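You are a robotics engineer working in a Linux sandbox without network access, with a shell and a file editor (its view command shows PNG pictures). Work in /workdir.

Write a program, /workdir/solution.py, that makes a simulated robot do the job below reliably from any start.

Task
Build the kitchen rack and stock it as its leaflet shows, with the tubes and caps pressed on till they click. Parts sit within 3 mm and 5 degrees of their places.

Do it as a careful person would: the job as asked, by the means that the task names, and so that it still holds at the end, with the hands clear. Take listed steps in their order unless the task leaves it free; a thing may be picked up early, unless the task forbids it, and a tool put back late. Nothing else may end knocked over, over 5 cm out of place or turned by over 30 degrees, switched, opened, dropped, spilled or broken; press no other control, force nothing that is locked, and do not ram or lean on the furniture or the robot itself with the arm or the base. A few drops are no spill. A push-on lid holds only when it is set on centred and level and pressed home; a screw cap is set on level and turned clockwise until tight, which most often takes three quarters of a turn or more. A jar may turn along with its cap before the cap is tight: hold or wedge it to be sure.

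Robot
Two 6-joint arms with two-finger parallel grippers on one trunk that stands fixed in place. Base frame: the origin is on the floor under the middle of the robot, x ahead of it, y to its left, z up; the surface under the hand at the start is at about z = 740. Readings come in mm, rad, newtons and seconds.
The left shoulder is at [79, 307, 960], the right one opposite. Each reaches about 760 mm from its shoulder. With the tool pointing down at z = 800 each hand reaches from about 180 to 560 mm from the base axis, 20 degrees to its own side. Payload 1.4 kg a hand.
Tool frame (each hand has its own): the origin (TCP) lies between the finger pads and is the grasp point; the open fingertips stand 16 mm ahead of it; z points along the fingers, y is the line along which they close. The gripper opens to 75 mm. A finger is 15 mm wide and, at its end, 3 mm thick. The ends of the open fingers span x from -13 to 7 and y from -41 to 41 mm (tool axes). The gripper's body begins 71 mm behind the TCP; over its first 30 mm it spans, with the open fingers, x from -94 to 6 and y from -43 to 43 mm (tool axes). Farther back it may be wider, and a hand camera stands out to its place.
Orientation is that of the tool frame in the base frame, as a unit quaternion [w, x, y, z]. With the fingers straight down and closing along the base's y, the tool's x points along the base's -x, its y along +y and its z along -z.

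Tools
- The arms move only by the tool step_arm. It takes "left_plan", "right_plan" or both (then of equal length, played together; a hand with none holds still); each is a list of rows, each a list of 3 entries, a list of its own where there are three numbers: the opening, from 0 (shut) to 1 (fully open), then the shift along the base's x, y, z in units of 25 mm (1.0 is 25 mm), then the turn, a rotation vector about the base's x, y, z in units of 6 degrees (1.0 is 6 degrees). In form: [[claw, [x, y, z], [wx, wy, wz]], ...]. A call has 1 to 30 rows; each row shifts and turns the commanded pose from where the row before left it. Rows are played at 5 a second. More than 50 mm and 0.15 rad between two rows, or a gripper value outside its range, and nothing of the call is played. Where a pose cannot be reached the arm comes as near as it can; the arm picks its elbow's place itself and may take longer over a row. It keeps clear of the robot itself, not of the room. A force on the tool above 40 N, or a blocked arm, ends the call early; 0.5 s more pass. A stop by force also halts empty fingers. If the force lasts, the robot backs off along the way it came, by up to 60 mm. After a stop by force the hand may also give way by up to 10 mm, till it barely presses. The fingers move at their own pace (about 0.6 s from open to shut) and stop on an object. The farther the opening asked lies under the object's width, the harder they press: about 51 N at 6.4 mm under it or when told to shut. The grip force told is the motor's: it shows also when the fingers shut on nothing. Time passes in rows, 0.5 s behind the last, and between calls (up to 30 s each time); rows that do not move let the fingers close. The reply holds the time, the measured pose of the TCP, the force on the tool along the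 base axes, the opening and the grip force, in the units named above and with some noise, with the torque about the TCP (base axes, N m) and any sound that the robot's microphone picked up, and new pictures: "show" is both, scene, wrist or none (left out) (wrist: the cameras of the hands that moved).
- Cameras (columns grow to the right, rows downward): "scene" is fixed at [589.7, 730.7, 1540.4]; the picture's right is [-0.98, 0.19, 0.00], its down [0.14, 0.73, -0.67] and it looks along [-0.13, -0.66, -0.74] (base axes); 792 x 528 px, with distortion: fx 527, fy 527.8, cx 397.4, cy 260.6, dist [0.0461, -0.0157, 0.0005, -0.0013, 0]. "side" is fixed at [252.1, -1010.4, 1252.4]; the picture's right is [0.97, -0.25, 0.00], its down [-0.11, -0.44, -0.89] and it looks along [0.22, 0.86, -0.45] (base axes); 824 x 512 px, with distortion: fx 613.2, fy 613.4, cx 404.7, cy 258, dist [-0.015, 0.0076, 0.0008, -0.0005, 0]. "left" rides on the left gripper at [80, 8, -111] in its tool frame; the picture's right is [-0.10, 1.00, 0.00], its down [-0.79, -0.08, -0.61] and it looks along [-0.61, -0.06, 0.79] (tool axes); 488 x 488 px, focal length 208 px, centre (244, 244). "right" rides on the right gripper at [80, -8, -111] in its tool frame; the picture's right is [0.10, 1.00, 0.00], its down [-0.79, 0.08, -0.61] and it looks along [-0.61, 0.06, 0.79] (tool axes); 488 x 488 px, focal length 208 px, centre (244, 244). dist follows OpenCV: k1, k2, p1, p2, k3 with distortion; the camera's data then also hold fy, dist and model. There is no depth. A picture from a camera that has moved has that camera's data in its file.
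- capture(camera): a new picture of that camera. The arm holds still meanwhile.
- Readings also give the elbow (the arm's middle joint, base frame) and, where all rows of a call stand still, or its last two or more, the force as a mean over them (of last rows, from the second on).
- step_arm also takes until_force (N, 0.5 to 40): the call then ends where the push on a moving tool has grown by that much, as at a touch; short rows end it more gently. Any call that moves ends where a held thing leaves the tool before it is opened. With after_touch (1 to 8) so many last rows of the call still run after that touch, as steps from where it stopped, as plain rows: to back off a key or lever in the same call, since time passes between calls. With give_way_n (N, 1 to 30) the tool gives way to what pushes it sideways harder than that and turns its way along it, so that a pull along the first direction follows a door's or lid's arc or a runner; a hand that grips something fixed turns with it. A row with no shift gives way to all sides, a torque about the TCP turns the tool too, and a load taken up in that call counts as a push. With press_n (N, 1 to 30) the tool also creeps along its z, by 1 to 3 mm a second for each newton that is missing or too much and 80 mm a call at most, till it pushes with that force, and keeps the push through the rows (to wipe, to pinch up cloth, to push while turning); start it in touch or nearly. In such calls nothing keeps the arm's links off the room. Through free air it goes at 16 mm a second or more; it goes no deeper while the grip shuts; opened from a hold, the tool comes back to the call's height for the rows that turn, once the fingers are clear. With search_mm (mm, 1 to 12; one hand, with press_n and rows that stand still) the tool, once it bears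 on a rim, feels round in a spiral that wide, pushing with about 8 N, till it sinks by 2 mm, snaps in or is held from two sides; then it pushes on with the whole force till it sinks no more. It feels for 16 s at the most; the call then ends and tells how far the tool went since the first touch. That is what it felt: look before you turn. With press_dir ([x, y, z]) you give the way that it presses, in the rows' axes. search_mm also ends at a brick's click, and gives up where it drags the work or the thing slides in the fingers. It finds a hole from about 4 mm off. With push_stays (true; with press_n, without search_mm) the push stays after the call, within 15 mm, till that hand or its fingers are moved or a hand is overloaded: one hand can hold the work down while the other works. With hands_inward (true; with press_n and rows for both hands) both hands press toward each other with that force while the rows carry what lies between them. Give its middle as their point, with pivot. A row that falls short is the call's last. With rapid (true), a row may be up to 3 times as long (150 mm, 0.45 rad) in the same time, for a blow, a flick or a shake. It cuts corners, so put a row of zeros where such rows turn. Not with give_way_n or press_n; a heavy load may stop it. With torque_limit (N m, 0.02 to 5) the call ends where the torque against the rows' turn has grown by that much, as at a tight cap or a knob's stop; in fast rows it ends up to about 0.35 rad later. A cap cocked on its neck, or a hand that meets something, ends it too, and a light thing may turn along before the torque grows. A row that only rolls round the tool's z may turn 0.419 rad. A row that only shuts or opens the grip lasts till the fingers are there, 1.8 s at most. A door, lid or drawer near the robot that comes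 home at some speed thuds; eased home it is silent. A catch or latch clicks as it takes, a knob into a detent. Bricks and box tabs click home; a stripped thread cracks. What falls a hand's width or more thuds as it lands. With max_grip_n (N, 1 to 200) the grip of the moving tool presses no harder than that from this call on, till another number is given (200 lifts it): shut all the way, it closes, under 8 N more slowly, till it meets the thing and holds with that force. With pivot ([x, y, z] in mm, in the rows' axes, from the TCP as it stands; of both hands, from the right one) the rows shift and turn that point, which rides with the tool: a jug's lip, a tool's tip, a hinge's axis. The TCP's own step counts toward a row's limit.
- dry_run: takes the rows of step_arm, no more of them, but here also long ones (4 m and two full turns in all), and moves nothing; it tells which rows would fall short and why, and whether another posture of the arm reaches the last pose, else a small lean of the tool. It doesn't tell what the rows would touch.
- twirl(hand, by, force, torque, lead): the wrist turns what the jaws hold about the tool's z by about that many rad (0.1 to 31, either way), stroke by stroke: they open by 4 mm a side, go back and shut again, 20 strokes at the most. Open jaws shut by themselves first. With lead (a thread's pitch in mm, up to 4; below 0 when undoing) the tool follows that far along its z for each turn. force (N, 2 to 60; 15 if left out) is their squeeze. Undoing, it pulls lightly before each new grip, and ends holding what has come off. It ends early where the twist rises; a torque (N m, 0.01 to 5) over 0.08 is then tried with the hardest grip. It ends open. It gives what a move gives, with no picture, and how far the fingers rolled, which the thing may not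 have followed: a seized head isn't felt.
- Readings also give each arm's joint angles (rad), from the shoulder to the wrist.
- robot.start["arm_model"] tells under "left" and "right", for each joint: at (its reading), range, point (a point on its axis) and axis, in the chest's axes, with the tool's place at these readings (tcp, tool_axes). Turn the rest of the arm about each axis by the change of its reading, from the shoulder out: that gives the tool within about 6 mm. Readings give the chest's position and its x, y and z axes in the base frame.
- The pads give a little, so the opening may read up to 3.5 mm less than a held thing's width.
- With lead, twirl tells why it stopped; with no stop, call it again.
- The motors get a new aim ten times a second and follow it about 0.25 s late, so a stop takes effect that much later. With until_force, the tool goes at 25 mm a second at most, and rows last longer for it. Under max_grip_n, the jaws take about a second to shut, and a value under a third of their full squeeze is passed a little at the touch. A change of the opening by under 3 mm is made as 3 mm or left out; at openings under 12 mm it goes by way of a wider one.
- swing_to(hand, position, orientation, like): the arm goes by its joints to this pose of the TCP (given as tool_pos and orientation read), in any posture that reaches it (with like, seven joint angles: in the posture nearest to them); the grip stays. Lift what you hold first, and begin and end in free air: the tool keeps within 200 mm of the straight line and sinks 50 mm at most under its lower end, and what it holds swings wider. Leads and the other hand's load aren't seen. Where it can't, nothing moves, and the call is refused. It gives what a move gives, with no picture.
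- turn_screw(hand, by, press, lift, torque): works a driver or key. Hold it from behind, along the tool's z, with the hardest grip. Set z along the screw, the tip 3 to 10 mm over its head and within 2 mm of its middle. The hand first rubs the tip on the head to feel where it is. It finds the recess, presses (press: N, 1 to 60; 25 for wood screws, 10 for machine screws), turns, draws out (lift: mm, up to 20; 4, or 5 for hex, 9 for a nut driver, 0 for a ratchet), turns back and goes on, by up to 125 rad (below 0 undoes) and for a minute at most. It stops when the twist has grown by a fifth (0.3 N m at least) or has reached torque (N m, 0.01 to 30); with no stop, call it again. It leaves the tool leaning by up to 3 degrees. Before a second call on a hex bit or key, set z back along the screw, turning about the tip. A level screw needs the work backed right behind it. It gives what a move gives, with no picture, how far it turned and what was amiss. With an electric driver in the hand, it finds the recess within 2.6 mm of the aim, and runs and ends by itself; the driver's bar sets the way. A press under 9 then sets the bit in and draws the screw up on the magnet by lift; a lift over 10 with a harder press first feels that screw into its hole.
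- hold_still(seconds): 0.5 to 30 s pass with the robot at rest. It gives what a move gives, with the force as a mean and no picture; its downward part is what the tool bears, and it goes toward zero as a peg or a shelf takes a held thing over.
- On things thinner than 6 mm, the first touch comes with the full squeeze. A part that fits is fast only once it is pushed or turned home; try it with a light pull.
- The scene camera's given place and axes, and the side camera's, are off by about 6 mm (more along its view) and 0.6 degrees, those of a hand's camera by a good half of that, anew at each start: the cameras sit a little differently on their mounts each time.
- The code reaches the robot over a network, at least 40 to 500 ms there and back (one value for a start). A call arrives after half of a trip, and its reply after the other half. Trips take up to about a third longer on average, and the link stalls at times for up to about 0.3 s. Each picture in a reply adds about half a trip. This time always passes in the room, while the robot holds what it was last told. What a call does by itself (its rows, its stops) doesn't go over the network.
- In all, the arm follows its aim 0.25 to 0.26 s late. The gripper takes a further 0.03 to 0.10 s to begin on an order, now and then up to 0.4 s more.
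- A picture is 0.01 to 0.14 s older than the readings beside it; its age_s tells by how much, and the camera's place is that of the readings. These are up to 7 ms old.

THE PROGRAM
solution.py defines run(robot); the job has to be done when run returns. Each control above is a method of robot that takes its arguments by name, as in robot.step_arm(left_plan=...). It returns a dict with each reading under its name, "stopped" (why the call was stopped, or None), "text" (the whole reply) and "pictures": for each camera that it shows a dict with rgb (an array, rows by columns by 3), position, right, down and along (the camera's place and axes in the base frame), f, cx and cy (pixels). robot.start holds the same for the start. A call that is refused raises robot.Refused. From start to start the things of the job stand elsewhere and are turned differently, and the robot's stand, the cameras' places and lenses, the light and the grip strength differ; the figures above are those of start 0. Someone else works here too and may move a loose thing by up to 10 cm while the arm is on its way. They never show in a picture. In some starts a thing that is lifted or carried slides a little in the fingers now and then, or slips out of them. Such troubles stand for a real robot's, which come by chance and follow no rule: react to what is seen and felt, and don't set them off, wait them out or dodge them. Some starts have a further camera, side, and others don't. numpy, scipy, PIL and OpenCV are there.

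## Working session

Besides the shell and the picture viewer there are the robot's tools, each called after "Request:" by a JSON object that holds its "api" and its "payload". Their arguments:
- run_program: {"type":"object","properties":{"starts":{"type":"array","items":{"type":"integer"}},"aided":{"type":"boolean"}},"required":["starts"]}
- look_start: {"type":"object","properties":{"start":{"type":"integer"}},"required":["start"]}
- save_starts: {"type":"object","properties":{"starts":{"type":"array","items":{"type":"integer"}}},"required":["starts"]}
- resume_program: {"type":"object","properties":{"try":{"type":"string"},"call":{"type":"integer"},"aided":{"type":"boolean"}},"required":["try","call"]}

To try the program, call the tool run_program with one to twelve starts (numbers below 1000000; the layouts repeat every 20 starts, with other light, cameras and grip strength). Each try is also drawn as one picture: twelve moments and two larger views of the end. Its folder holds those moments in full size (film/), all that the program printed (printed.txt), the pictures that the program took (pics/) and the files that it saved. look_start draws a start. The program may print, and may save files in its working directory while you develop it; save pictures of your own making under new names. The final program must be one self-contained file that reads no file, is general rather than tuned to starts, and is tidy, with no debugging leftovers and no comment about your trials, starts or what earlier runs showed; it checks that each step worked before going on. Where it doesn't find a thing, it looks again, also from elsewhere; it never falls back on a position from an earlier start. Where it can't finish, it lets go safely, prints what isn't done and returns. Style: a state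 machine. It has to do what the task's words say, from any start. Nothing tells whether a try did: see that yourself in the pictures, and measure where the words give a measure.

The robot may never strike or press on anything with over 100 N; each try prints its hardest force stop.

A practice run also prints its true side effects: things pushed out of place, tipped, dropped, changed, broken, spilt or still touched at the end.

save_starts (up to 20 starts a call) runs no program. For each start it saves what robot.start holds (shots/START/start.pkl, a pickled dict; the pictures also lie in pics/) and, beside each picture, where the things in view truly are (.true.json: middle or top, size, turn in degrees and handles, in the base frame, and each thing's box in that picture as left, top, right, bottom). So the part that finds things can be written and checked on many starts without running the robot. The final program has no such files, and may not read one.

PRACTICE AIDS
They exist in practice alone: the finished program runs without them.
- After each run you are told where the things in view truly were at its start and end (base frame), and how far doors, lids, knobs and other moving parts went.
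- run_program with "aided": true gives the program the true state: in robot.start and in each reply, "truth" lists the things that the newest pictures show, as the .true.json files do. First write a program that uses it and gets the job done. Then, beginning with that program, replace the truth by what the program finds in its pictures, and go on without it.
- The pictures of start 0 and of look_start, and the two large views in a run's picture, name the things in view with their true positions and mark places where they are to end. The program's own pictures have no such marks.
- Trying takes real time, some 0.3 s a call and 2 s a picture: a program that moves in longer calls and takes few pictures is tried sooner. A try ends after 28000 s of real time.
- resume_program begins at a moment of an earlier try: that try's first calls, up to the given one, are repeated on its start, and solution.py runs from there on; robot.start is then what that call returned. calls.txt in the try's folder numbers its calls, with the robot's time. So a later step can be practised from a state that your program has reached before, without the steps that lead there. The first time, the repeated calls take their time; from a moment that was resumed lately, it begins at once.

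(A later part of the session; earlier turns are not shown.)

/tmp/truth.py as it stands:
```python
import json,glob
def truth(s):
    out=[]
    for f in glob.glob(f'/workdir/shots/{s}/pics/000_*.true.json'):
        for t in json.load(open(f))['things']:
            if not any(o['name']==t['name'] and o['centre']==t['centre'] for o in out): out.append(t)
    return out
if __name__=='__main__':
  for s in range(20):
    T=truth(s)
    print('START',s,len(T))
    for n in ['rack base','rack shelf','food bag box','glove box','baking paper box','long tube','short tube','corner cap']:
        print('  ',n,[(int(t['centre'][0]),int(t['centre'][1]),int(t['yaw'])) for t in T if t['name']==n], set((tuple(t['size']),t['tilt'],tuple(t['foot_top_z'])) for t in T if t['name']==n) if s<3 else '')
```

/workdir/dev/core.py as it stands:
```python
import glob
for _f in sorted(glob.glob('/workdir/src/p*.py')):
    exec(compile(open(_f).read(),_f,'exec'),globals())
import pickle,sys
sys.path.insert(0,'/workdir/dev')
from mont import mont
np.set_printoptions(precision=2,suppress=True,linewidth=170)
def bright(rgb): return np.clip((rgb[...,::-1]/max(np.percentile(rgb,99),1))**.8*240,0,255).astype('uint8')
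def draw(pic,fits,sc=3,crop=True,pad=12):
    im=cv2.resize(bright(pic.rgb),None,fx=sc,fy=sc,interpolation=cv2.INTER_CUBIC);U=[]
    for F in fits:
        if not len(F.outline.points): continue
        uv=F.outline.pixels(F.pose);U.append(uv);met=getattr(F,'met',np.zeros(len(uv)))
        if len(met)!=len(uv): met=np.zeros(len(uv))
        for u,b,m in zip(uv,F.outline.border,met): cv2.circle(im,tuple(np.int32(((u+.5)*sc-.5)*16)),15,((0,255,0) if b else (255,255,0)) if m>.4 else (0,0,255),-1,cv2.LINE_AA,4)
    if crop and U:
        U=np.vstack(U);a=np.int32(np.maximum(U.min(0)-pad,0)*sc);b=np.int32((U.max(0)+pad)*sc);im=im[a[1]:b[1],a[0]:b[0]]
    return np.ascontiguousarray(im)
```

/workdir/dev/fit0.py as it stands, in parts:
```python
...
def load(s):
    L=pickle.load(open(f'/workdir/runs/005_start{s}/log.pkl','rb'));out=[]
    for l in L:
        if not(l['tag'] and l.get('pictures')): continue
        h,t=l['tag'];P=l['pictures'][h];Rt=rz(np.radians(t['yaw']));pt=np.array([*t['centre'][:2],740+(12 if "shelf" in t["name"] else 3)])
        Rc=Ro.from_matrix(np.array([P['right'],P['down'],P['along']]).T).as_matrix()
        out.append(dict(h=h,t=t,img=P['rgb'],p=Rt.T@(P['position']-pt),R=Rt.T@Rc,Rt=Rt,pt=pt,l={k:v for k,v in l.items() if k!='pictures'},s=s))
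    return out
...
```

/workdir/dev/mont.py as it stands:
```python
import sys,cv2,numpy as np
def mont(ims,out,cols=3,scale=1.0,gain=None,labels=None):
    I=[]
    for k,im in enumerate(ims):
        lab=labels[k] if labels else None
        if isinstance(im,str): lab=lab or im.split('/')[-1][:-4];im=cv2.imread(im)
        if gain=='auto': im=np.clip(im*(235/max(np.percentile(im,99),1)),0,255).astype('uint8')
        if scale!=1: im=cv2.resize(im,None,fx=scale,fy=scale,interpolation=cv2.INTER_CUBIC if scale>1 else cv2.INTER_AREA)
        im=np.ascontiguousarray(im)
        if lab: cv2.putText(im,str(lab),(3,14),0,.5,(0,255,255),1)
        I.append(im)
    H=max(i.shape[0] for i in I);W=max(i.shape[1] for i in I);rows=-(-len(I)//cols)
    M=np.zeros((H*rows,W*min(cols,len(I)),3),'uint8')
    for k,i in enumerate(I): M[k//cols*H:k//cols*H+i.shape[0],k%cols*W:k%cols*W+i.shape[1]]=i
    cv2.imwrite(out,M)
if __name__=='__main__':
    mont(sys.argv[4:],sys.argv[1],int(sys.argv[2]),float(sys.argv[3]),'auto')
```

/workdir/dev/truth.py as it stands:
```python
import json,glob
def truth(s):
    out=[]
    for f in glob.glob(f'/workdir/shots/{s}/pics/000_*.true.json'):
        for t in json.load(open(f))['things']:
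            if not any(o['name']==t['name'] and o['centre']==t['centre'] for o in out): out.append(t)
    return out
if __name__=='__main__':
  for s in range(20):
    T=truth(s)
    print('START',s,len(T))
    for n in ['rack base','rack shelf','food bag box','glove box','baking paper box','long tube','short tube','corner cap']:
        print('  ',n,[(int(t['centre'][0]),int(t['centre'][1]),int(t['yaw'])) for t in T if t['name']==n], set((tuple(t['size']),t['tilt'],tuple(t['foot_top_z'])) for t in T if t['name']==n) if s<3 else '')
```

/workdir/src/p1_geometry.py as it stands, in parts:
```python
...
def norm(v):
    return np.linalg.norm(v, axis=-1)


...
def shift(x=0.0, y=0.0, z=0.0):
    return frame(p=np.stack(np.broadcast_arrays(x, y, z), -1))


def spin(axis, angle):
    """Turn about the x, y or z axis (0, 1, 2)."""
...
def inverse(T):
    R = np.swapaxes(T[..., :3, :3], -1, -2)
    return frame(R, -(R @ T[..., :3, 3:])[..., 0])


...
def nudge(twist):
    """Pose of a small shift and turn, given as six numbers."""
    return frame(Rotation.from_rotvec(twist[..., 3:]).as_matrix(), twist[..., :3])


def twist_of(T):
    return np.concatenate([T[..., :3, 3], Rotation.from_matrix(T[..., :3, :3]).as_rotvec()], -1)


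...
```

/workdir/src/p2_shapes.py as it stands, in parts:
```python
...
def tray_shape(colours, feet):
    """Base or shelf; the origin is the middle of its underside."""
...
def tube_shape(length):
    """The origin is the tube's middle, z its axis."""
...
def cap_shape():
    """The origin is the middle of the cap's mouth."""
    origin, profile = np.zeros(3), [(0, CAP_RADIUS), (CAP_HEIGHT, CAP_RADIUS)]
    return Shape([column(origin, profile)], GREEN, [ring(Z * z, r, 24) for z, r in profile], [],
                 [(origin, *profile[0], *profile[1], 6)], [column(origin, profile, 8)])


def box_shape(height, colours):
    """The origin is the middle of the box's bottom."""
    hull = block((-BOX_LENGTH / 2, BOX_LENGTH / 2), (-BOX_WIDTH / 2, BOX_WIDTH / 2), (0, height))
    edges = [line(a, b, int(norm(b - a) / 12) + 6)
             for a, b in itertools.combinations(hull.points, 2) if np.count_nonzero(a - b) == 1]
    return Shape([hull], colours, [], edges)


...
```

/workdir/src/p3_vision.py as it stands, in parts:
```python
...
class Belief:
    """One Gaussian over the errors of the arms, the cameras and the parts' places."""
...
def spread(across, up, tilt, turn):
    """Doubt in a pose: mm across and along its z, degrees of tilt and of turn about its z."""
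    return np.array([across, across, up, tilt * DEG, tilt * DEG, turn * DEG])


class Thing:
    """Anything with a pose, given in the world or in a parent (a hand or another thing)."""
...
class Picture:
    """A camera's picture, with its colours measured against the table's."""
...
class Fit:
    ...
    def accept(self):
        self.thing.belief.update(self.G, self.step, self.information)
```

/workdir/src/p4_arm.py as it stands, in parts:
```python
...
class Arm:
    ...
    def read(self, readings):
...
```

```bash
cd /workdir/dev; cat > ekf0.py <<'E'
from core import *
import time
from truth import truth
SH=dict(base=tray_shape(GREEN,BASE_PADS),beige=tray_shape(BEIGE,SHELF_FEET),orange=tray_shape(ORANGE,SHELF_FEET),long=tube_shape(85),short=tube_shape(60),cap=cap_shape(),blue=box_shape(50,BLUE),pink=box_shape(36,PINK),yellow=box_shape(40,YELLOW))
def kind_of(t):
    n=t['name']
    if n=='rack shelf': return 'beige' if t['centre'][1]>0 else 'orange'
    return {'rack base':'base','long tube':'long','short tube':'short','corner cap':'cap','food bag box':'blue','glove box':'pink','baking paper box':'yellow'}.get(n)
def pose_of(t):
    k=kind_of(t);x,y,z=t['centre'];R=spin(2,t['yaw']*DEG)
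    if k in('long','short'): return shift(x,y,751)@R@spin(1,np.pi/2)
    return shift(x,y,740+{'base':3,'beige':12,'orange':12}.get(k,0))@R
def doubt_of(k,a,t):
    if k in('long','short'): return np.array([.2,a,a,t*DEG,.1*DEG,.01*DEG])
    return spread(a,.2,.05,t if k!='cap' else .01)
if __name__=='__main__':
  s=int(sys.argv[1]);rng=np.random.default_rng(0)
  L=pickle.load(open(f'/workdir/runs/005_start{s}/log.pkl','rb'));b=Belief();A={h:Arm(b,h,L[0]) for h in('left','right')}
  TH=[]
  for t in truth(s):
    k=kind_of(t)
    if not k: continue
    d=doubt_of(k,6,3 if k not in('long','short') else 6);th=Thing(b,k,SH[k],pose_of(t)@nudge(rng.normal(size=6)*d*.8),d);th.true=pose_of(t);TH.append(th)
  ims=[];seen=set();t0=time.time()
  for i,r in enumerate(L):
    for a in A.values(): a.read(r)
    if not r['tag']: continue
    h=r['tag'][0];a=A[h];pic=Picture(r['pictures'][h],a.camera);out='';FF=[]
    if h not in seen: seen.add(h);F=Fit(pic,a.fingers,[]);F.accept()
    order=sorted(TH,key=lambda t:(t.kind!='base',t.kind not in('beige','orange'),norm(t.place-a.camera.place)))
    for th in order:
        if norm(th.place-a.camera.place)>450: continue
        if len(sys.argv)>2 and th.kind not in('base','beige','orange'): continue
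        F=Fit(pic,th,[(a.fingers.shape,a.pose)]+[(o.shape,o.pose) for o in TH if o is not th and norm(o.place-th.place)<250])
        if F.count==0: continue
        FF.append(F);ok=F.quality>.45 and F.surprise<5
        out+=f' | {th.kind} q{F.quality:.2f} s{F.surprise:.1f} d{norm(F.step[:3]):.1f}'+('' if ok else '!')
        if ok: F.accept()
    print(i,h[0],out)
    if i%6==3: ims.append(draw(pic,FF,2,False)[:620])
  print(time.time()-t0)
  for th in TH:
    e=twist_of(inverse(th.true)@th.pose);print(th.kind,th.place-th.true[:3,3],np.degrees(e[3:]),np.sqrt(np.diag(b.P)[th.at])[:3])
  mont(ims[:6],'/tmp/a.png',2)
E
python3 ekf0.py 0 t | tail -75
```

```text
1 l  | base q0.85 s1.3 d4.8
2 l  | base q0.82 s1.3 d3.6
3 l  | base q0.86 s1.6 d2.1
4 l  | base q0.85 s1.4 d2.2
5 l  | base q0.83 s2.2 d2.2
6 l  | base q0.83 s0.8 d0.9
7 l  | base q0.85 s1.0 d0.9
8 l  | base q0.84 s1.7 d2.0 | beige q0.90 s1.9 d5.8
9 l  | base q0.85 s0.6 d0.2
10 l  | base q0.85 s2.2 d2.4
11 l  | base q0.85 s1.5 d2.3
12 l  | base q0.82 s1.6 d1.3
13 l  | base q0.86 s1.8 d1.2
14 l  | base q0.80 s1.7 d2.3
15 l  | base q0.86 s1.5 d1.8
16 l  | base q0.85 s1.0 d0.8
17 l  | base q0.87 s1.3 d1.4 | beige q0.88 s2.6 d3.0
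18 l  | base q0.87 s1.8 d2.1
19 l  | beige q0.78 s2.9 d6.8
20 l  | beige q0.56 s1.0 d1.2
21 l  | beige q0.68 s0.9 d0.9
22 l  | base q0.82 s1.2 d1.8 | beige q0.70 s3.6 d2.3
23 l  | beige q0.51 s2.0 d1.7
24 l  | beige q0.59 s1.1 d0.9
25 l  | base q0.79 s1.7 d2.9 | beige q0.65 s1.3 d0.8
26 l  | beige q0.62 s1.3 d1.2
28 r  | base q0.79 s1.2 d14.0
29 r  | base q0.76 s1.1 d2.2
30 r  | base q0.77 s3.2 d2.7
31 r  | base q0.78 s0.9 d1.5
32 r  | base q0.80 s1.2 d1.4
33 r  | base q0.79 s1.6 d2.1
34 r  | base q0.78 s1.8 d0.8
35 r  | base q0.78 s0.9 d1.1
36 r  | base q0.72 s1.6 d1.2
37 r  | base q0.65 s1.5 d1.4
38 r  | base q0.76 s2.0 d1.0
39 r  | base q0.76 s2.4 d2.2
40 r  | base q0.68 s1.9 d1.3
41 r  | base q0.76 s2.9 d2.7
42 r  | base q0.81 s0.6 d0.5
43 r  | base q0.75 s1.0 d1.3 | beige q0.75 s2.6 d1.8
44 r  | base q0.79 s1.1 d1.1
45 r  | base q0.82 s1.0 d0.5
46 r  | orange q0.80 s3.7 d22.1
47 r  | orange q0.79 s2.3 d3.1
48 r  | orange q0.77 s1.7 d2.0
49 r  | orange q0.79 s1.2 d1.7
50 r  | orange q0.66 s1.1 d1.3
51 r  | orange q0.77 s1.1 d1.4
52 r  | orange q0.80 s2.7 d3.2
53 r  | orange q0.77 s1.8 d1.6
7.940119028091431
base [ 0.47 -0.69  0.1 ] [-0.09  0.   -0.14] [2.81 2.72 0.18]
beige [ 0.12  2.49 -0.21] [0.02 0.01 0.49] [2.99 3.35 0.18]
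orange [ 1.41 -3.14 -0.08] [-0.05 -0.01  0.45] [3.76 3.04 0.2 ]
blue [ 5.34 -0.61 -0.02] [ 0.05 -0.03  0.84] [6.  6.  0.2]
pink [-0.08 -4.36 -0.12] [-0.04 -0.02  0.53] [6.  6.  0.2]
yellow [-0.83  4.88 -0.03] [0.02 0.01 0.85] [6.  6.  0.2]
long [2.52 2.86 0.1 ] [ 7.17 -0.1   0.01] [0.2 6.  6. ]
short [ 3.96 -0.05 -0.22] [-1.51  0.12  0.02] [0.2 6.  6. ]
cap [6.27 8.68 0.06] [-0.05 -0.    0.01] [6.  6.  0.2]
long [ 1.25 -2.51  0.21] [ 3.34 -0.09 -0.01] [0.2 6.  6. ]
short [-9.94 -1.59  0.07] [-2.38  0.03 -0.  ] [0.2 6.  6. ]
cap [5.12 8.47 0.1 ] [-0.09  0.    0.01] [6.  6.  0.2]
long [ 8.32 -4.01 -0.16] [-6.34 -0.05  0.01] [0.2 6.  6. ]
short [ 1.57  9.52 -0.01] [-3.04 -0.03 -0.01] [0.2 6.  6. ]
cap [-0.8   6.79  0.09] [ 0.05 -0.03  0.01] [6.  6.  0.2]
long [-0.09 -7.84  0.05] [-3.53  0.02  0.01] [0.2 6.  6. ]
```

View /tmp/a.png

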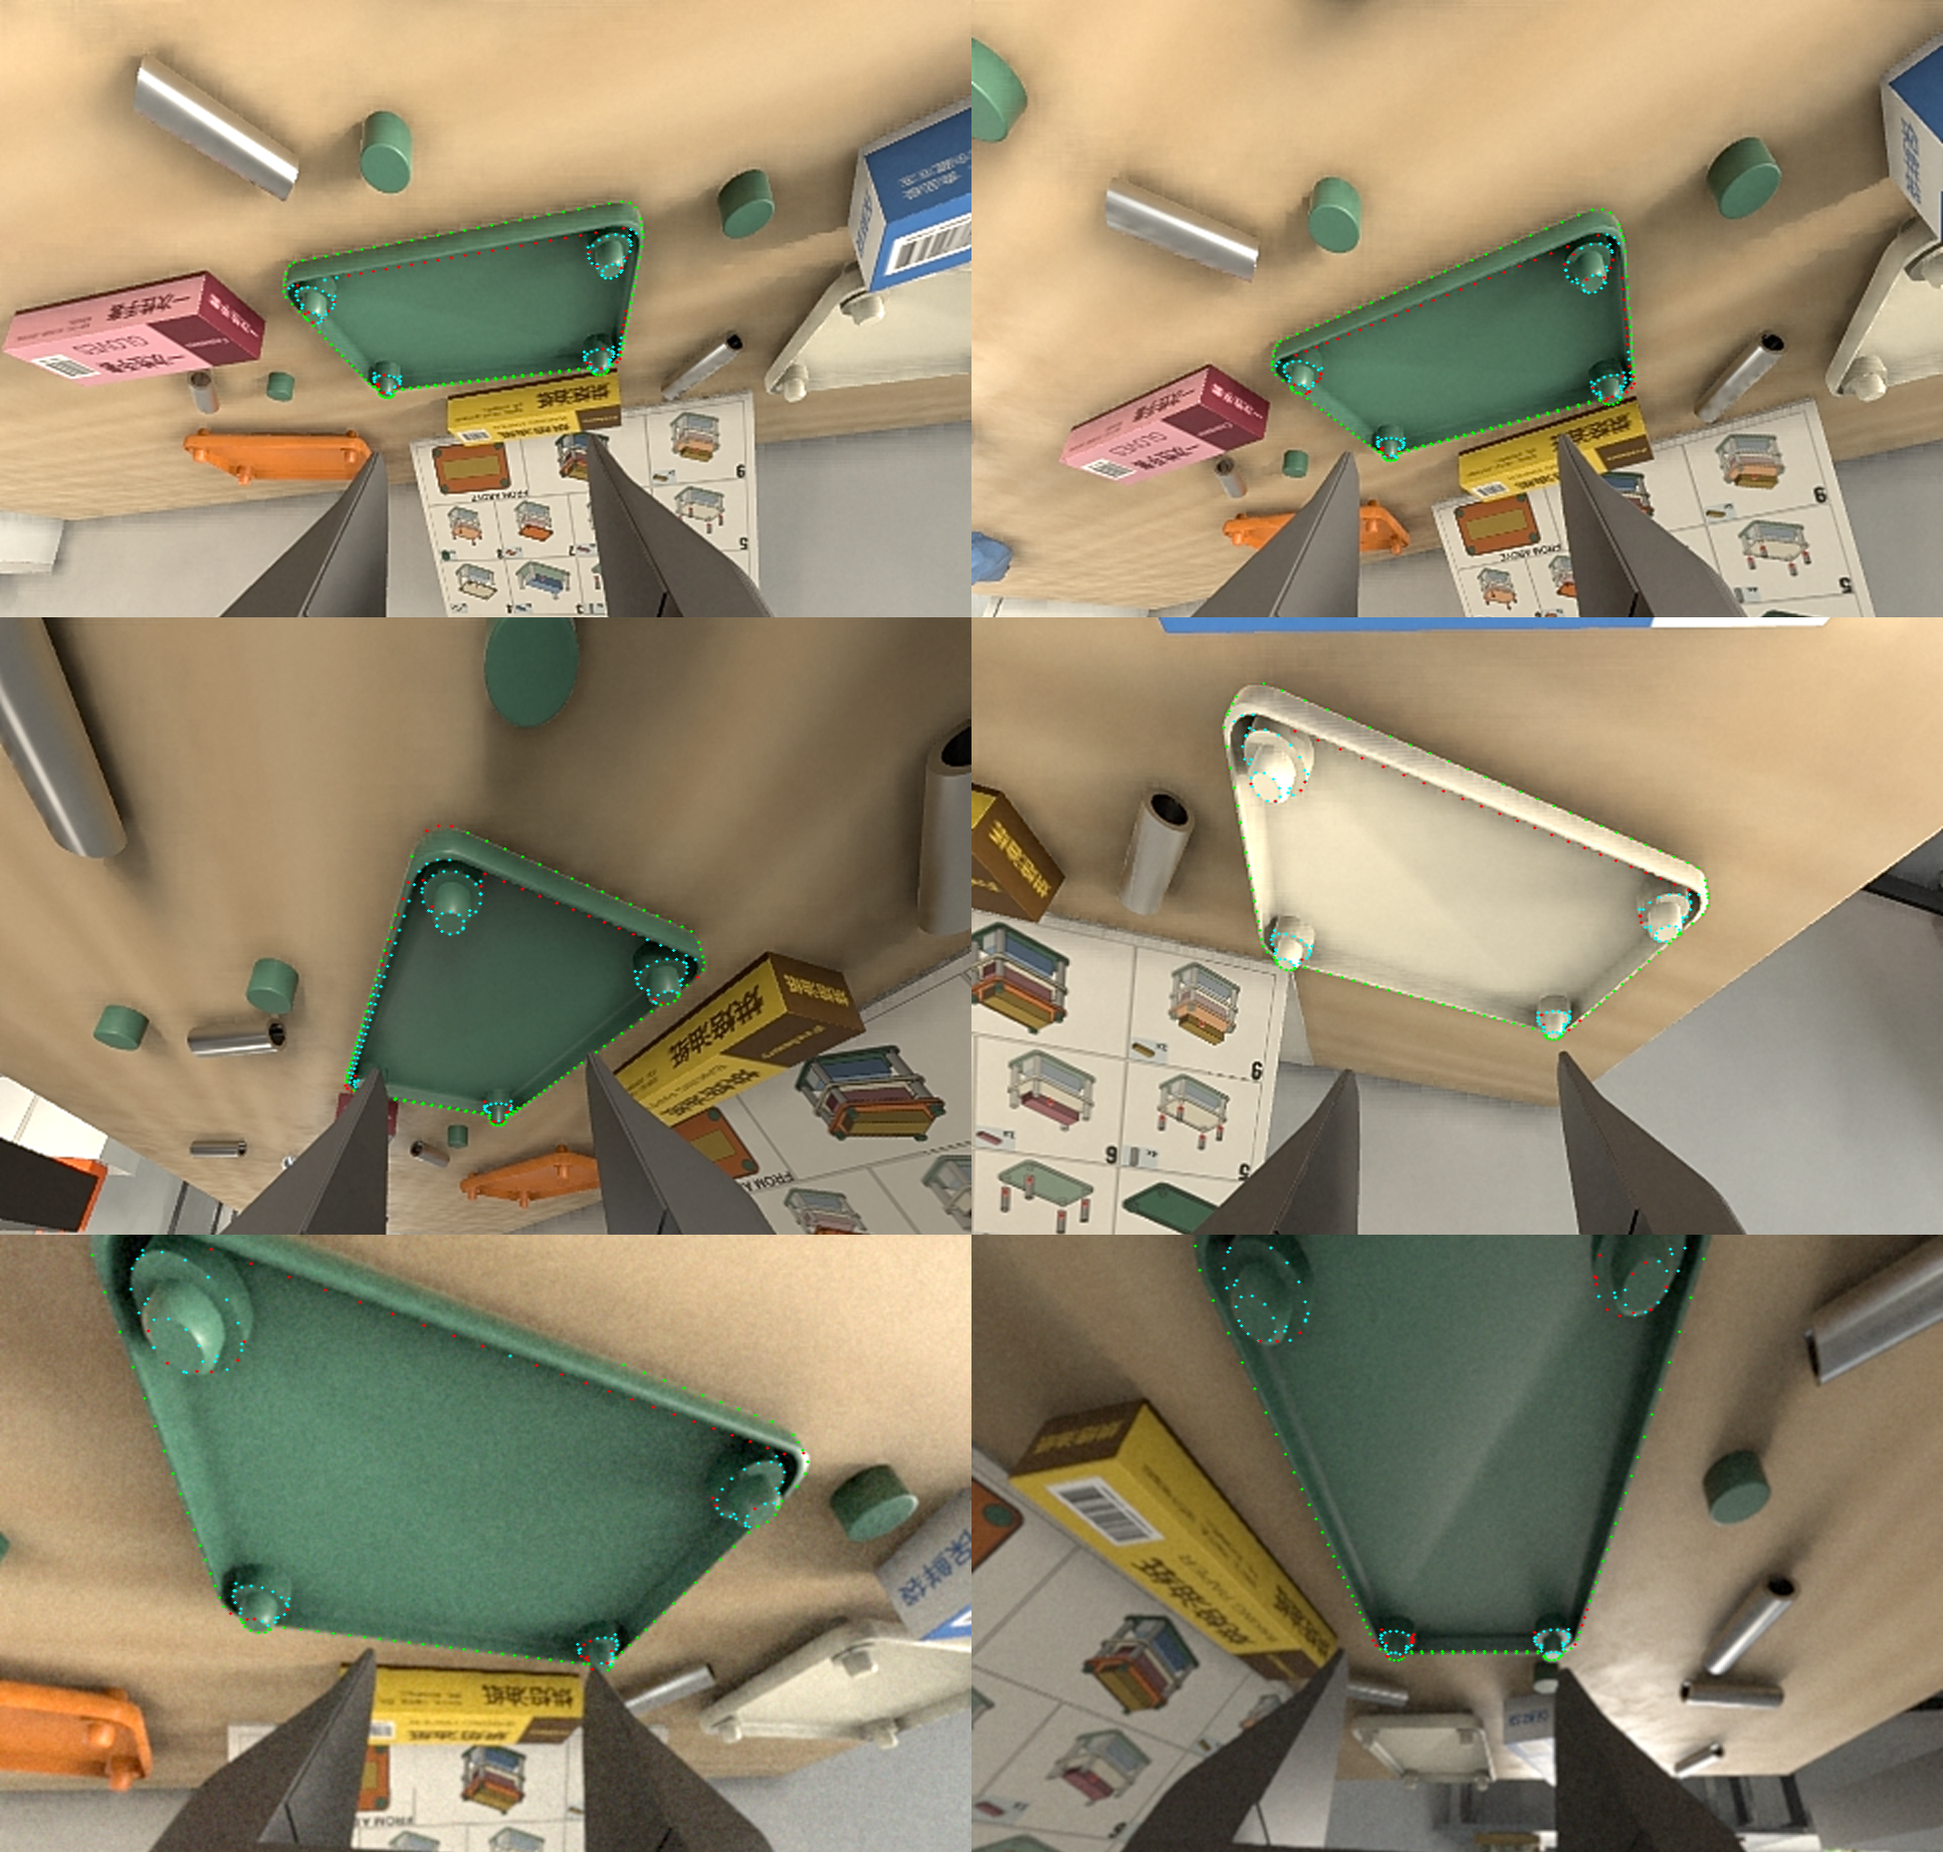

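```bash
cd /workdir/dev; cp /tmp/a.png /tmp/a0.png; python3 ekf0.py 1 | cut -c1-260 | tail -70
```

```text
1 l  | base q0.84 s2.1 d15.1 | yellow q0.84 s1.2 d3.7 | long q0.30 s4.0 d34.7! | cap q0.92 s1.0 d4.8 | short q0.31 s5.6 d41.3!
2 l  | base q0.81 s1.4 d3.8 | beige q0.81 s2.3 d17.2 | short q0.21 s2.9 d18.7! | yellow q0.90 s1.3 d0.6 | blue q0.94 s1.3 d8.4
3 l  | base q0.81 s0.8 d1.5 | cap q0.82 s7.4 d49.0! | short q0.28 s3.4 d16.1! | blue q0.83 s2.2 d1.0 | yellow q0.84 s1.5 d0.6
4 l  | base q0.76 s1.4 d1.4 | short q0.15 s4.0 d25.5! | cap q0.90 s1.8 d1.6 | yellow q0.81 s2.8 d1.4 | pink q0.91 s1.5 d9.4
5 l  | base q0.87 s2.3 d2.5 | cap q0.89 s2.2 d13.8 | cap q0.95 s1.4 d1.0 | short q0.25 s3.6 d22.9! | blue q0.86 s2.4 d1.3 | pink q0.96 s2.4 d1.0
6 l  | base q0.84 s1.4 d0.6 | short q0.15 s4.0 d25.4! | long q0.06 s0.7 d3.6! | blue q0.92 s1.5 d0.6 | short q0.24 s2.5 d14.7! | cap q0.92 s0.9 d0.6 | yellow q0.84 s2.0 d1.0
7 l  | base q0.87 s1.3 d1.3 | short q0.16 s4.5 d26.2! | yellow q0.88 s2.3 d0.9 | blue q0.80 s1.0 d0.5
8 l  | base q0.82 s1.4 d1.2 | short q0.19 s3.5 d15.2! | blue q0.94 s1.3 d1.0 | yellow q0.74 s1.6 d0.4
9 l  | base q0.81 s1.4 d1.6 | short q0.30 s6.5 d40.3! | long q0.31 s4.8 d29.7! | yellow q0.75 s3.6 d1.4 | short q0.33 s2.4 d15.7! | cap q0.92 s1.9 d1.0
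10 l  | base q0.86 s1.0 d1.0 | beige q0.89 s2.2 d1.0 | short q0.24 s5.0 d31.8! | long q0.60 s5.0 d32.1! | blue q0.91 s3.3 d1.0 | short q0.36 s3.5 d22.0! | cap q0.95 s2.2 d1.0 | yellow q0.79 s2.1 d0.3 | short q0.27 s2.5 d16.0!
11 l  | base q0.81 s1.4 d0.7 | long q0.04 s1.5 d9.4! | short q0.28 s2.6 d16.6! | yellow q0.75 s2.0 d0.6
12 l  | base q0.86 s1.7 d1.9 | short q0.15 s4.1 d26.1! | long q0.13 s3.8 d23.7! | yellow q0.84 s1.1 d0.3 | short q0.29 s3.0 d17.9! | cap q0.93 s2.8 d1.5
13 l  | base q0.85 s1.8 d1.3 | long q0.04 s0.8 d4.9! | short q0.52 s6.8 d41.8! | short q0.32 s4.3 d27.4! | cap q0.95 s1.0 d0.8 | blue q0.92 s1.3 d0.7 | short q0.28 s3.8 d22.6!
14 l  | base q0.82 s0.9 d1.1 | orange q0.80 s0.8 d3.0 | cap q0.96 s2.0 d1.5 | short q0.01 s0.4 d2.3! | pink q0.84 s2.0 d1.2 | long q0.15 s2.2 d12.7! | long q0.28 s3.6 d20.9! | short q0.24 s3.9 d24.6! | cap q0.57 s0.6 d0.4
15 l  | base q0.84 s1.8 d2.1 | short q0.12 s4.8 d29.3! | cap q0.72 s1.5 d1.0 | yellow q0.86 s1.7 d0.7 | blue q0.68 s2.5 d0.5
16 l  | base q0.20 s3.6 d4.5! | beige q0.34 s2.1 d4.0! | short q0.20 s3.3 d20.8! | yellow q0.56 s6.1 d10.1! | blue q0.29 s1.4 d2.0!
17 l  | base q0.88 s2.1 d2.2 | short q0.31 s4.1 d25.9! | blue q0.94 s5.7 d3.0! | long q0.26 s6.4 d40.7! | yellow q0.83 s1.5 d0.7 | short q0.27 s2.6 d16.0! | cap q0.95 s4.6 d2.1
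18 l  | base q0.85 s1.3 d0.8 | short q0.43 s5.9 d38.2! | short q0.26 s3.9 d24.2! | cap q0.95 s1.3 d0.8 | blue q0.88 s2.3 d0.8 | yellow q0.82 s0.6 d0.1 | pink q0.94 s1.0 d0.4
19 l  | beige q0.75 s2.8 d4.3 | long q0.13 s1.6 d9.9! | blue q0.92 s3.9 d1.7
20 l  | beige q0.80 s1.4 d1.4 | blue q0.78 s3.8 d1.1 | long q0.17 s2.6 d16.7! | long q0.15 s3.7 d18.5!
21 l  | base q0.87 s0.7 d1.2 | beige q0.83 s3.5 d2.5 | yellow q0.84 s2.0 d0.7
22 l  | base q0.81 s1.3 d2.3 | beige q0.95 s2.7 d2.0 | blue q0.88 s2.7 d0.5 | long q0.17 s4.9 d30.8!
23 l  | beige q0.68 s0.9 d0.8 | blue q0.78 s1.9 d0.6 | long q0.40 s3.6 d19.2!
24 l  | beige q0.87 s1.0 d0.9 | long q0.24 s4.8 d31.5! | blue q0.95 s1.5 d0.2
25 l  | beige q0.87 s1.1 d1.3 | blue q0.93 s2.3 d0.7 | long q0.10 s3.7 d23.2! | yellow q0.72 s2.4 d1.4
26 l  | beige q0.81 s1.1 d1.3 | long q0.07 s5.5 d34.6! | blue q0.97 s2.9 d0.7 | cap q0.89 s4.1 d0.9 | long q0.24 s3.6 d22.4!
28 r  | base q0.81 s1.9 d20.5 | cap q0.82 s3.3 d2.3 | short q0.29 s3.3 d18.7! | pink q0.89 s1.9 d1.1 | blue q0.83 s1.0 d0.4
29 r  | base q0.78 s1.5 d3.9 | long q0.09 s1.4 d7.2! | short q0.20 s4.9 d28.4! | long q0.17 s4.0 d24.2! | cap q0.59 s1.9 d1.4 | yellow q0.88 s2.0 d0.8
30 r  | base q0.69 s3.1 d5.7 | long q0.14 s2.5 d15.2! | short q0.30 s3.2 d18.9! | cap q0.59 s2.3 d1.2 | yellow q0.80 s1.8 d0.5 | blue q0.66 s1.5 d0.5
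31 r  | base q0.73 s3.3 d3.9 | long q0.17 s1.4 d8.0! | short q0.18 s4.3 d27.0! | cap q0.57 s1.0 d0.5 | yellow q0.86 s1.9 d0.7
32 r  | base q0.80 s1.5 d2.0 | short q0.18 s3.5 d19.3! | yellow q0.87 s2.3 d1.1
33 r  | base q0.70 s3.2 d0.9 | long q0.13 s3.6 d22.9! | cap q0.92 s7.5 d3.2! | cap q0.78 s3.0 d2.2 | pink q0.53 s3.4 d2.1 | short q0.25 s3.2 d20.0! | blue q0.81 s2.1 d0.8
34 r  | base q0.76 s1.8 d1.5 | long q0.26 s3.1 d16.8! | yellow q0.79 s2.4 d0.8 | short q0.46 s5.4 d33.9! | cap q0.57 s0.9 d0.4 | long q0.29 s2.7 d13.4!
35 r  | base q0.72 s2.2 d2.0 | yellow q0.76 s2.0 d0.6 | long q0.25 s2.4 d10.0! | short q0.28 s2.4 d15.0! | cap q0.41 s2.0 d0.6!
36 r  | base q0.79 s1.0 d1.2 | cap q0.72 s1.4 d0.6 | short q0.32 s4.6 d27.0! | blue q0.79 s0.8 d0.3 | cap q0.16 s3.7 d23.7! | yellow q0.82 s2.4 d0.8
37 r  | base q0.80 s1.5 d1.1 | long q0.22 s1.9 d12.0! | yellow q0.85 s1.9 d0.3 | short q0.31 s4.1 d24.7! | long q0.27 s2.0 d11.1!
38 r  | base q0.81 s1.8 d2.1 | cap q0.76 s3.1 d1.6 | short q0.60 s3.9 d24.3 | long q0.22 s3.8 d18.3! | short q0.34 s4.4 d26.8! | yellow q0.88 s1.1 d0.4
39 r  | base q0.74 s2.2 d2.4 | cap q0.92 s2.9 d1.3 | pink q0.72 s1.1 d0.6 | long q0.24 s2.1 d12.8! | long q0.28 s2.6 d8.6! | short q0.28 s1.9 d8.5! | cap q0.42 s0.1 d0.0!
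40 r  | base q0.84 s1.1 d1.6 | long q0.13 s2.0 d12.6! | short q0.16 s4.9 d30.8! | long q0.21 s5.2 d28.2! | cap q0.64 s0.1 d0.1
41 r  | base q0.72 s1.9 d1.5 | pink q0.63 s1.0 d0.6 | long q0.16 s1.9 d11.8! | long q0.23 s1.1 d6.3! | short q0.24 s5.5 d31.1! | cap q0.51 s1.7 d0.8 | yellow q0.83 s3.6 d1.4
42 r  | base q0.76 s2.1 d1.2 | orange q0.78 s2.6 d2.7 | short q0.25 s4.7 d27.8! | cap q0.68 s2.1 d0.7 | yellow q0.87 s1.9 d0.7 | blue q0.61 s0.8 d0.1
43 r  | base q0.84 s1.5 d1.7 | cap q0.71 s4.6 d2.8 | long q0.20 s3.9 d24.5! | short q0.25 s4.4 d27.1! | yellow q0.90 s1.0 d0.2 | long q0.31 s4.0 d23.2!
44 r  | base q0.77 s1.7 d1.8 | long q0.15 s1.8 d10.7! | yellow q0.83 s0.9 d0.3 | short q0.18 s5.5 d32.2! | long q0.22 s4.6 d28.2! | cap q0.50 s1.8 d0.7
45 r  | base q0.78 s2.5 d1.6 | short q0.25 s4.6 d24.5! | cap q0.62 s1.7 d0.7 | yellow q0.87 s1.7 d0.6 | blue q0.61 s1.6 d0.4 | cap q0.74 s1.8 d11.3
46 r  | orange q0.80 s2.3 d2.2 | pink q0.76 s0.4 d0.1
47 r  | orange q0.77 s2.6 d1.8 | pink q0.64 s1.7 d0.5
48 r  | orange q0.81 s1.7 d1.4 | pink q0.84 s3.7 d2.1
49 r  | orange q0.75 s1.9 d2.9
50 r  | orange q0.72 s2.2 d2.0 | pink q0.96 s3.3 d0.7
51 r  | orange q0.75 s1.8 d1.1 | pink q0.93 s2.4 d0.4
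52 r  | base q0.88 s0.7 d1.8 | orange q0.72 s2.5 d0.7
53 r  | orange q0.78 s1.5 d0.9 | pink q0.86 s3.8 d1.3
12.794265985488892
base [1.76 0.33 0.21] [-0.19 -0.03 -0.24] [1.73 1.69 0.09]
beige [3.19 2.8  0.29] [-0.06 -0.04 -0.17] [1.92 2.17 0.15]
orange [ 0.44 -3.58  0.05] [ 0.04  0.05 -0.35] [1.69 2.47 0.16]
blue [ 2.11  2.81 -0.02] [ 0.15  0.06 -0.35] [1.7  2.01 0.12]
pink [-0.74 -1.32 -0.15] [ 0.01 -0.04 -0.19] [1.7  2.05 0.13]
yellow [ 3.55  0.55 -0.11] [ 0.03 -0.08  0.2 ] [1.98 1.7  0.13]
long [-3.76 -0.64  0.1 ] [ 7.17 -0.1   0.01] [0.2 6.  6. ]
short [ 0.46  3.93 -0.22] [-1.51  0.12  0.02] [0.2 6.  6. ]
cap [0.98 2.39 0.06] [-0.05  0.    0.01] [1.96 2.04 0.2 ]
long [-2.37  1.5   0.21] [ 3.34 -0.09 -0.01] [0.2 6.  6. ]
short [ -3.84 -25.05   0.05] [-4.85  0.03 -0.  ] [0.2  1.95 1.7 ]
cap [ 1.22  2.65 -0.04] [-0.09  0.01  0.01] [1.68 1.84 0.13]
long [-4.15 -8.25 -0.16] [-6.34 -0.05  0.01] [0.2 6.  6. ]
short [ 8.39  4.77 -0.01] [-3.04 -0.03 -0.01] [0.2 6.  6. ]
cap [-0.68 -0.05 -0.41] [ 0.06 -0.03  0.01] [1.67 1.81 0.13]
long [-5.86  5.21  0.05] [-3.53  0.02  0.01] [0.2 6.  6. ]
```

```bash
cd /workdir/dev; python3 -c "
from truth import truth
for t in truth(1):
    if 'tube' in t['name']: print(t)
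"; sed -i "s/return shift(x,y,751)@R@spin(1,np.pi\/2)/return shift(x,y,751)@R@spin(2,np.pi\/2*(t['size'][0]<t['size'][1]))@spin(1,np.pi\/2)/" ekf0.py;  python3 ekf0.py 1 | grep -oE "^[0-9]+ [lr]|(long|short) [^|]*" | tr '\n' ' ' | sed -E 's/ ([0-9]+ [lr])/\n\1/g' | tail -62
```

```text
{'name': 'long tube', 'centre': [536.0, 551.0, 751.0], 'size': [22.0, 22.0, 85.0], 'yaw': -161.0, 'tilt': 90, 'foot_top_z': [740.0, 762.0], 'box': [256, 335, 290, 366]}
{'name': 'short tube', 'centre': [488.0, 260.0, 751.0], 'size': [22.0, 22.0, 60.0], 'yaw': 12.0, 'tilt': 90, 'foot_top_z': [740.0, 762.0], 'box': [396, 298, 407, 315]}
{'name': 'long tube', 'centre': [341.0, 151.0, 751.0], 'size': [22.0, 22.0, 85.0], 'yaw': 105.0, 'tilt': 90, 'foot_top_z': [740.0, 762.0], 'box': [467, 298, 513, 312]}
{'name': 'short tube', 'centre': [318.0, -1.0, 751.0], 'size': [22.0, 22.0, 60.0], 'yaw': -122.0, 'tilt': 90, 'foot_top_z': [740.0, 762.0], 'box': [518, 279, 544, 296]}
{'name': 'long tube', 'centre': [295.0, 276.0, 751.0], 'size': [22.0, 22.0, 85.0], 'yaw': -98.0, 'tilt': 90, 'foot_top_z': [740.0, 762.0], 'box': [460, 317, 507, 340]}
{'name': 'short tube', 'centre': [348.0, -152.0, 751.0], 'size': [22.0, 22.0, 60.0], 'yaw': -55.0, 'tilt': 90, 'foot_top_z': [740.0, 762.0], 'box': [530, 265, 558, 275]}
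{'name': 'long tube', 'centre': [372.0, 534.0, 751.0], 'size': [22.0, 22.0, 85.0], 'yaw': 33.0, 'tilt': 90, 'foot_top_z': [740.0, 762.0], 'box': [353, 350, 371, 387]}
1 l long q0.30 s4.0 d34.7!  short q0.31 s5.6 d41.3!
2 l short q0.21 s2.9 d18.7! 
3 l short q0.28 s3.4 d16.1! 
4 l short q0.15 s4.0 d25.5! 
5 l short q0.25 s3.6 d22.9! 
6 l short q0.15 s4.0 d25.4!  long q0.06 s0.7 d3.6!  short q0.24 s2.5 d14.7! 
7 l short q0.16 s4.5 d26.2! 
8 l short q0.19 s3.5 d15.2! 
9 l short q0.30 s6.5 d40.3!  long q0.31 s4.8 d29.7!  short q0.33 s2.4 d15.7! 
10 l short q0.24 s5.0 d31.8!  long q0.60 s5.0 d32.1!  short q0.36 s3.5 d22.0!  short q0.27 s2.5 d16.0!
11 l long q0.04 s1.5 d9.4!  short q0.28 s2.6 d16.6! 
12 l short q0.15 s4.1 d26.1!  long q0.13 s3.8 d23.7!  short q0.29 s3.0 d17.9! 
13 l long q0.04 s0.8 d4.9!  short q0.52 s6.8 d41.8!  short q0.32 s4.3 d27.4!  short q0.28 s3.8 d22.6!
14 l short q0.01 s0.4 d2.3!  long q0.15 s2.2 d12.7!  long q0.28 s3.6 d20.9!  short q0.24 s3.9 d24.6! 
15 l short q0.12 s4.8 d29.3! 
16 l short q0.20 s3.3 d20.8! 
17 l short q0.31 s4.1 d25.9!  long q0.26 s6.4 d40.7!  short q0.27 s2.6 d16.0! 
18 l short q0.43 s5.9 d38.2!  short q0.26 s3.9 d24.2! 
19 l long q0.13 s1.6 d9.9! 
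20 l long q0.17 s2.6 d16.7!  long q0.15 s3.7 d18.5!
21 l
22 l long q0.17 s4.9 d30.8!
23 l long q0.40 s3.6 d19.2!
24 l long q0.24 s4.8 d31.5! 
25 l long q0.10 s3.7 d23.2! 
26 l long q0.07 s5.5 d34.6!  long q0.24 s3.6 d22.4!
28 r short q0.29 s3.3 d18.7! 
29 r long q0.09 s1.4 d7.2!  short q0.20 s4.9 d28.4!  long q0.17 s4.0 d24.2! 
30 r long q0.14 s2.5 d15.2!  short q0.30 s3.2 d18.9! 
31 r long q0.17 s1.4 d8.0!  short q0.18 s4.3 d27.0! 
32 r short q0.18 s3.5 d19.3! 
33 r long q0.13 s3.6 d22.9!  short q0.25 s3.2 d20.0! 
34 r long q0.26 s3.1 d16.8!  short q0.46 s5.4 d33.9!  long q0.29 s2.7 d13.4!
35 r long q0.25 s2.4 d10.0!  short q0.28 s2.4 d15.0! 
36 r short q0.32 s4.6 d27.0! 
37 r long q0.22 s1.9 d12.0!  short q0.31 s4.1 d24.7!  long q0.27 s2.0 d11.1!
38 r short q0.60 s3.9 d24.3  long q0.22 s3.8 d18.3!  short q0.34 s4.4 d26.8! 
39 r long q0.24 s2.1 d12.8!  long q0.28 s2.6 d8.6!  short q0.28 s1.9 d8.5! 
40 r long q0.13 s2.0 d12.6!  short q0.16 s4.9 d30.8!  long q0.21 s5.2 d28.2! 
41 r long q0.16 s1.9 d11.8!  long q0.23 s1.1 d6.3!  short q0.24 s5.5 d31.1! 
42 r short q0.25 s4.7 d27.8! 
43 r long q0.20 s3.9 d24.5!  short q0.25 s4.4 d27.1!  long q0.31 s4.0 d23.2!
44 r long q0.15 s1.8 d10.7!  short q0.18 s5.5 d32.2!  long q0.22 s4.6 d28.2! 
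45 r short q0.25 s4.6 d24.5! 
46 r
47 r
48 r
49 r
50 r
51 r
52 r
53 r long [-3.76 -0.64  0.1 ] [ 7.17 -0.1   0.01] [0.2 6.  6. ] short [ 0.46  3.93 -0.22] [-1.51  0.12  0.02] [0.2 6.  6. ] long [-2.37  1.5   0.21] [ 3.34 -0.09 -0.01] [0.2 6.  6. ] short [ -3.84 -25.05   0.05] [-4.85  0.03 -0.  ] [0.2  1.95 1.7 ] long [-4.15 -8.25 -0.16] [-6.34 -0.05  0.01] [0.2 6.  6. ] short [ 8.39  4.77 -0.01] [-3.04 -0.03 -0.01] [0.2 6.  6. ] long [-5.86  5.21  0.05] [-3.53  0.02  0.01] [0.2 6.  6. ] 
```

```bash
cd /workdir/dev; sed -i "s/np.pi\/2\*(t\['size'\]\[0\]<t\['size'\]\[1\])/np.pi\/2/" ekf0.py;  python3 ekf0.py 1 | grep -oE "^[0-9]+ [lr]|(long|short) [^|]*" | tr '\n' ' ' | sed -E 's/ ([0-9]+ [lr])/\n\1/g' | tail -62 | awk 'NF>2'
```

```text
1 l short q0.68 s0.5 d3.8  long q0.45 s2.1 d5.3!  short q0.65 s1.4 d10.6 
2 l short q0.68 s4.8 d1.2 
3 l short q0.68 s3.6 d1.8 
4 l short q0.78 s4.6 d1.4 
5 l short q0.66 s4.2 d1.7 
6 l short q0.73 s1.8 d1.0  long q0.71 s2.4 d3.6  short q0.60 s1.8 d1.0 
7 l short q0.74 s3.2 d1.5 
8 l short q0.68 s1.1 d0.4 
9 l short q0.68 s1.9 d0.8  long q0.43 s0.9 d0.2!  short q0.69 s2.7 d1.5 
10 l short q0.80 s1.7 d0.7  long q0.56 s2.5 d0.9  short q0.55 s5.2 d2.1!  short q0.60 s2.4 d14.7
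11 l short q0.78 s1.2 d0.3  long q0.58 s1.7 d0.5  short q0.62 s2.6 d1.0 
12 l short q0.72 s2.7 d0.6  long q0.62 s3.9 d1.4  short q0.62 s2.4 d0.7 
13 l long q0.65 s2.4 d1.5  short q0.71 s1.8 d0.4  short q0.68 s2.5 d1.4  short q0.58 s3.3 d0.9
14 l long q0.65 s3.5 d1.1  long q0.56 s6.3 d37.6!  short q0.17 s1.1 d0.2! 
15 l short q0.70 s1.9 d0.8 
16 l short q0.21 s2.1 d2.8! 
17 l short q0.71 s3.5 d0.8  long q0.67 s6.0 d1.5!  short q0.56 s4.6 d2.5 
18 l long q0.59 s2.4 d1.3  short q0.56 s3.3 d0.8  short q0.68 s4.8 d0.9 
19 l long q0.62 s1.5 d5.1 
20 l long q0.49 s1.4 d0.6  long q0.78 s1.5 d8.1
22 l long q0.73 s2.6 d0.6  short q0.70 s2.9 d0.4
23 l long q0.59 s1.5 d0.3
24 l long q0.77 s1.6 d0.5 
25 l long q0.52 s0.4 d0.0 
26 l long q0.72 s1.2 d0.2 
28 r short q0.65 s1.3 d0.2 
29 r long q0.63 s2.5 d1.7  short q0.39 s2.0 d0.8!  long q0.60 s2.2 d11.3 
30 r long q0.66 s2.5 d1.4  long q0.56 s1.6 d0.6  short q0.36 s1.0 d0.2! 
31 r long q0.68 s2.3 d1.0  long q0.52 s1.0 d0.5  short q0.17 s1.0 d0.2! 
32 r short q0.68 s1.9 d0.7 
33 r long q0.72 s1.9 d1.2  short q0.50 s1.1 d0.1 
34 r long q0.51 s2.2 d1.4  short q0.25 s0.3 d0.1! 
35 r long q0.35 s2.1 d0.7! 
36 r long q0.75 s0.7 d0.4  short q0.56 s1.4 d0.2 
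37 r long q0.58 s0.4 d0.1  short q0.26 s0.8 d0.1!  long q0.00 s1.5 d0.6!
38 r short q0.59 s6.7 d1.6!  long q0.56 s1.7 d0.4  short q0.17 s1.8 d0.4! 
39 r long q0.51 s0.9 d0.3  long q0.50 s4.3 d1.2  short q0.55 s2.2 d0.4 
40 r long q0.59 s1.9 d1.1  short q0.29 s0.5 d0.1!  long q0.54 s3.1 d1.3 
41 r long q0.64 s2.0 d1.3  short q0.17 s2.5 d0.5!  long q0.46 s3.2 d1.0 
42 r short q0.66 s2.3 d0.7 
43 r long q0.59 s0.8 d0.3  short q0.27 s0.6 d0.2! 
44 r long q0.58 s3.5 d1.3  short q0.17 s0.3 d0.1!  long q0.55 s2.3 d0.6
45 r long q0.73 s1.5 d0.6  short q0.67 s1.6 d0.5 
53 r long [1.38 0.77 0.06] [-0.15 -0.03  0.01] [0.14 1.09 0.95] short [ 0.23 -0.64 -0.05] [-0.29 -0.33  0.01] [0.09 0.97 0.84] long [-1.09  0.02  0.35] [-0.08 -0.07 -0.01] [0.1  0.93 1.02] short [-1.73 -1.01 -0.35] [ 1.11  0.01 -0.  ] [0.14 0.9  1.31] long [-0.99  1.9  -0.22] [ 0.57 -0.03  0.01] [0.16 1.02 0.98] short [-1.82 -4.42 -0.18] [ 0.49 -0.04 -0.01] [0.19 1.34 1.3 ] long [-2.89  1.96  0.06] [0.44 0.02 0.01] [0.2  1.13 1.06] 
```

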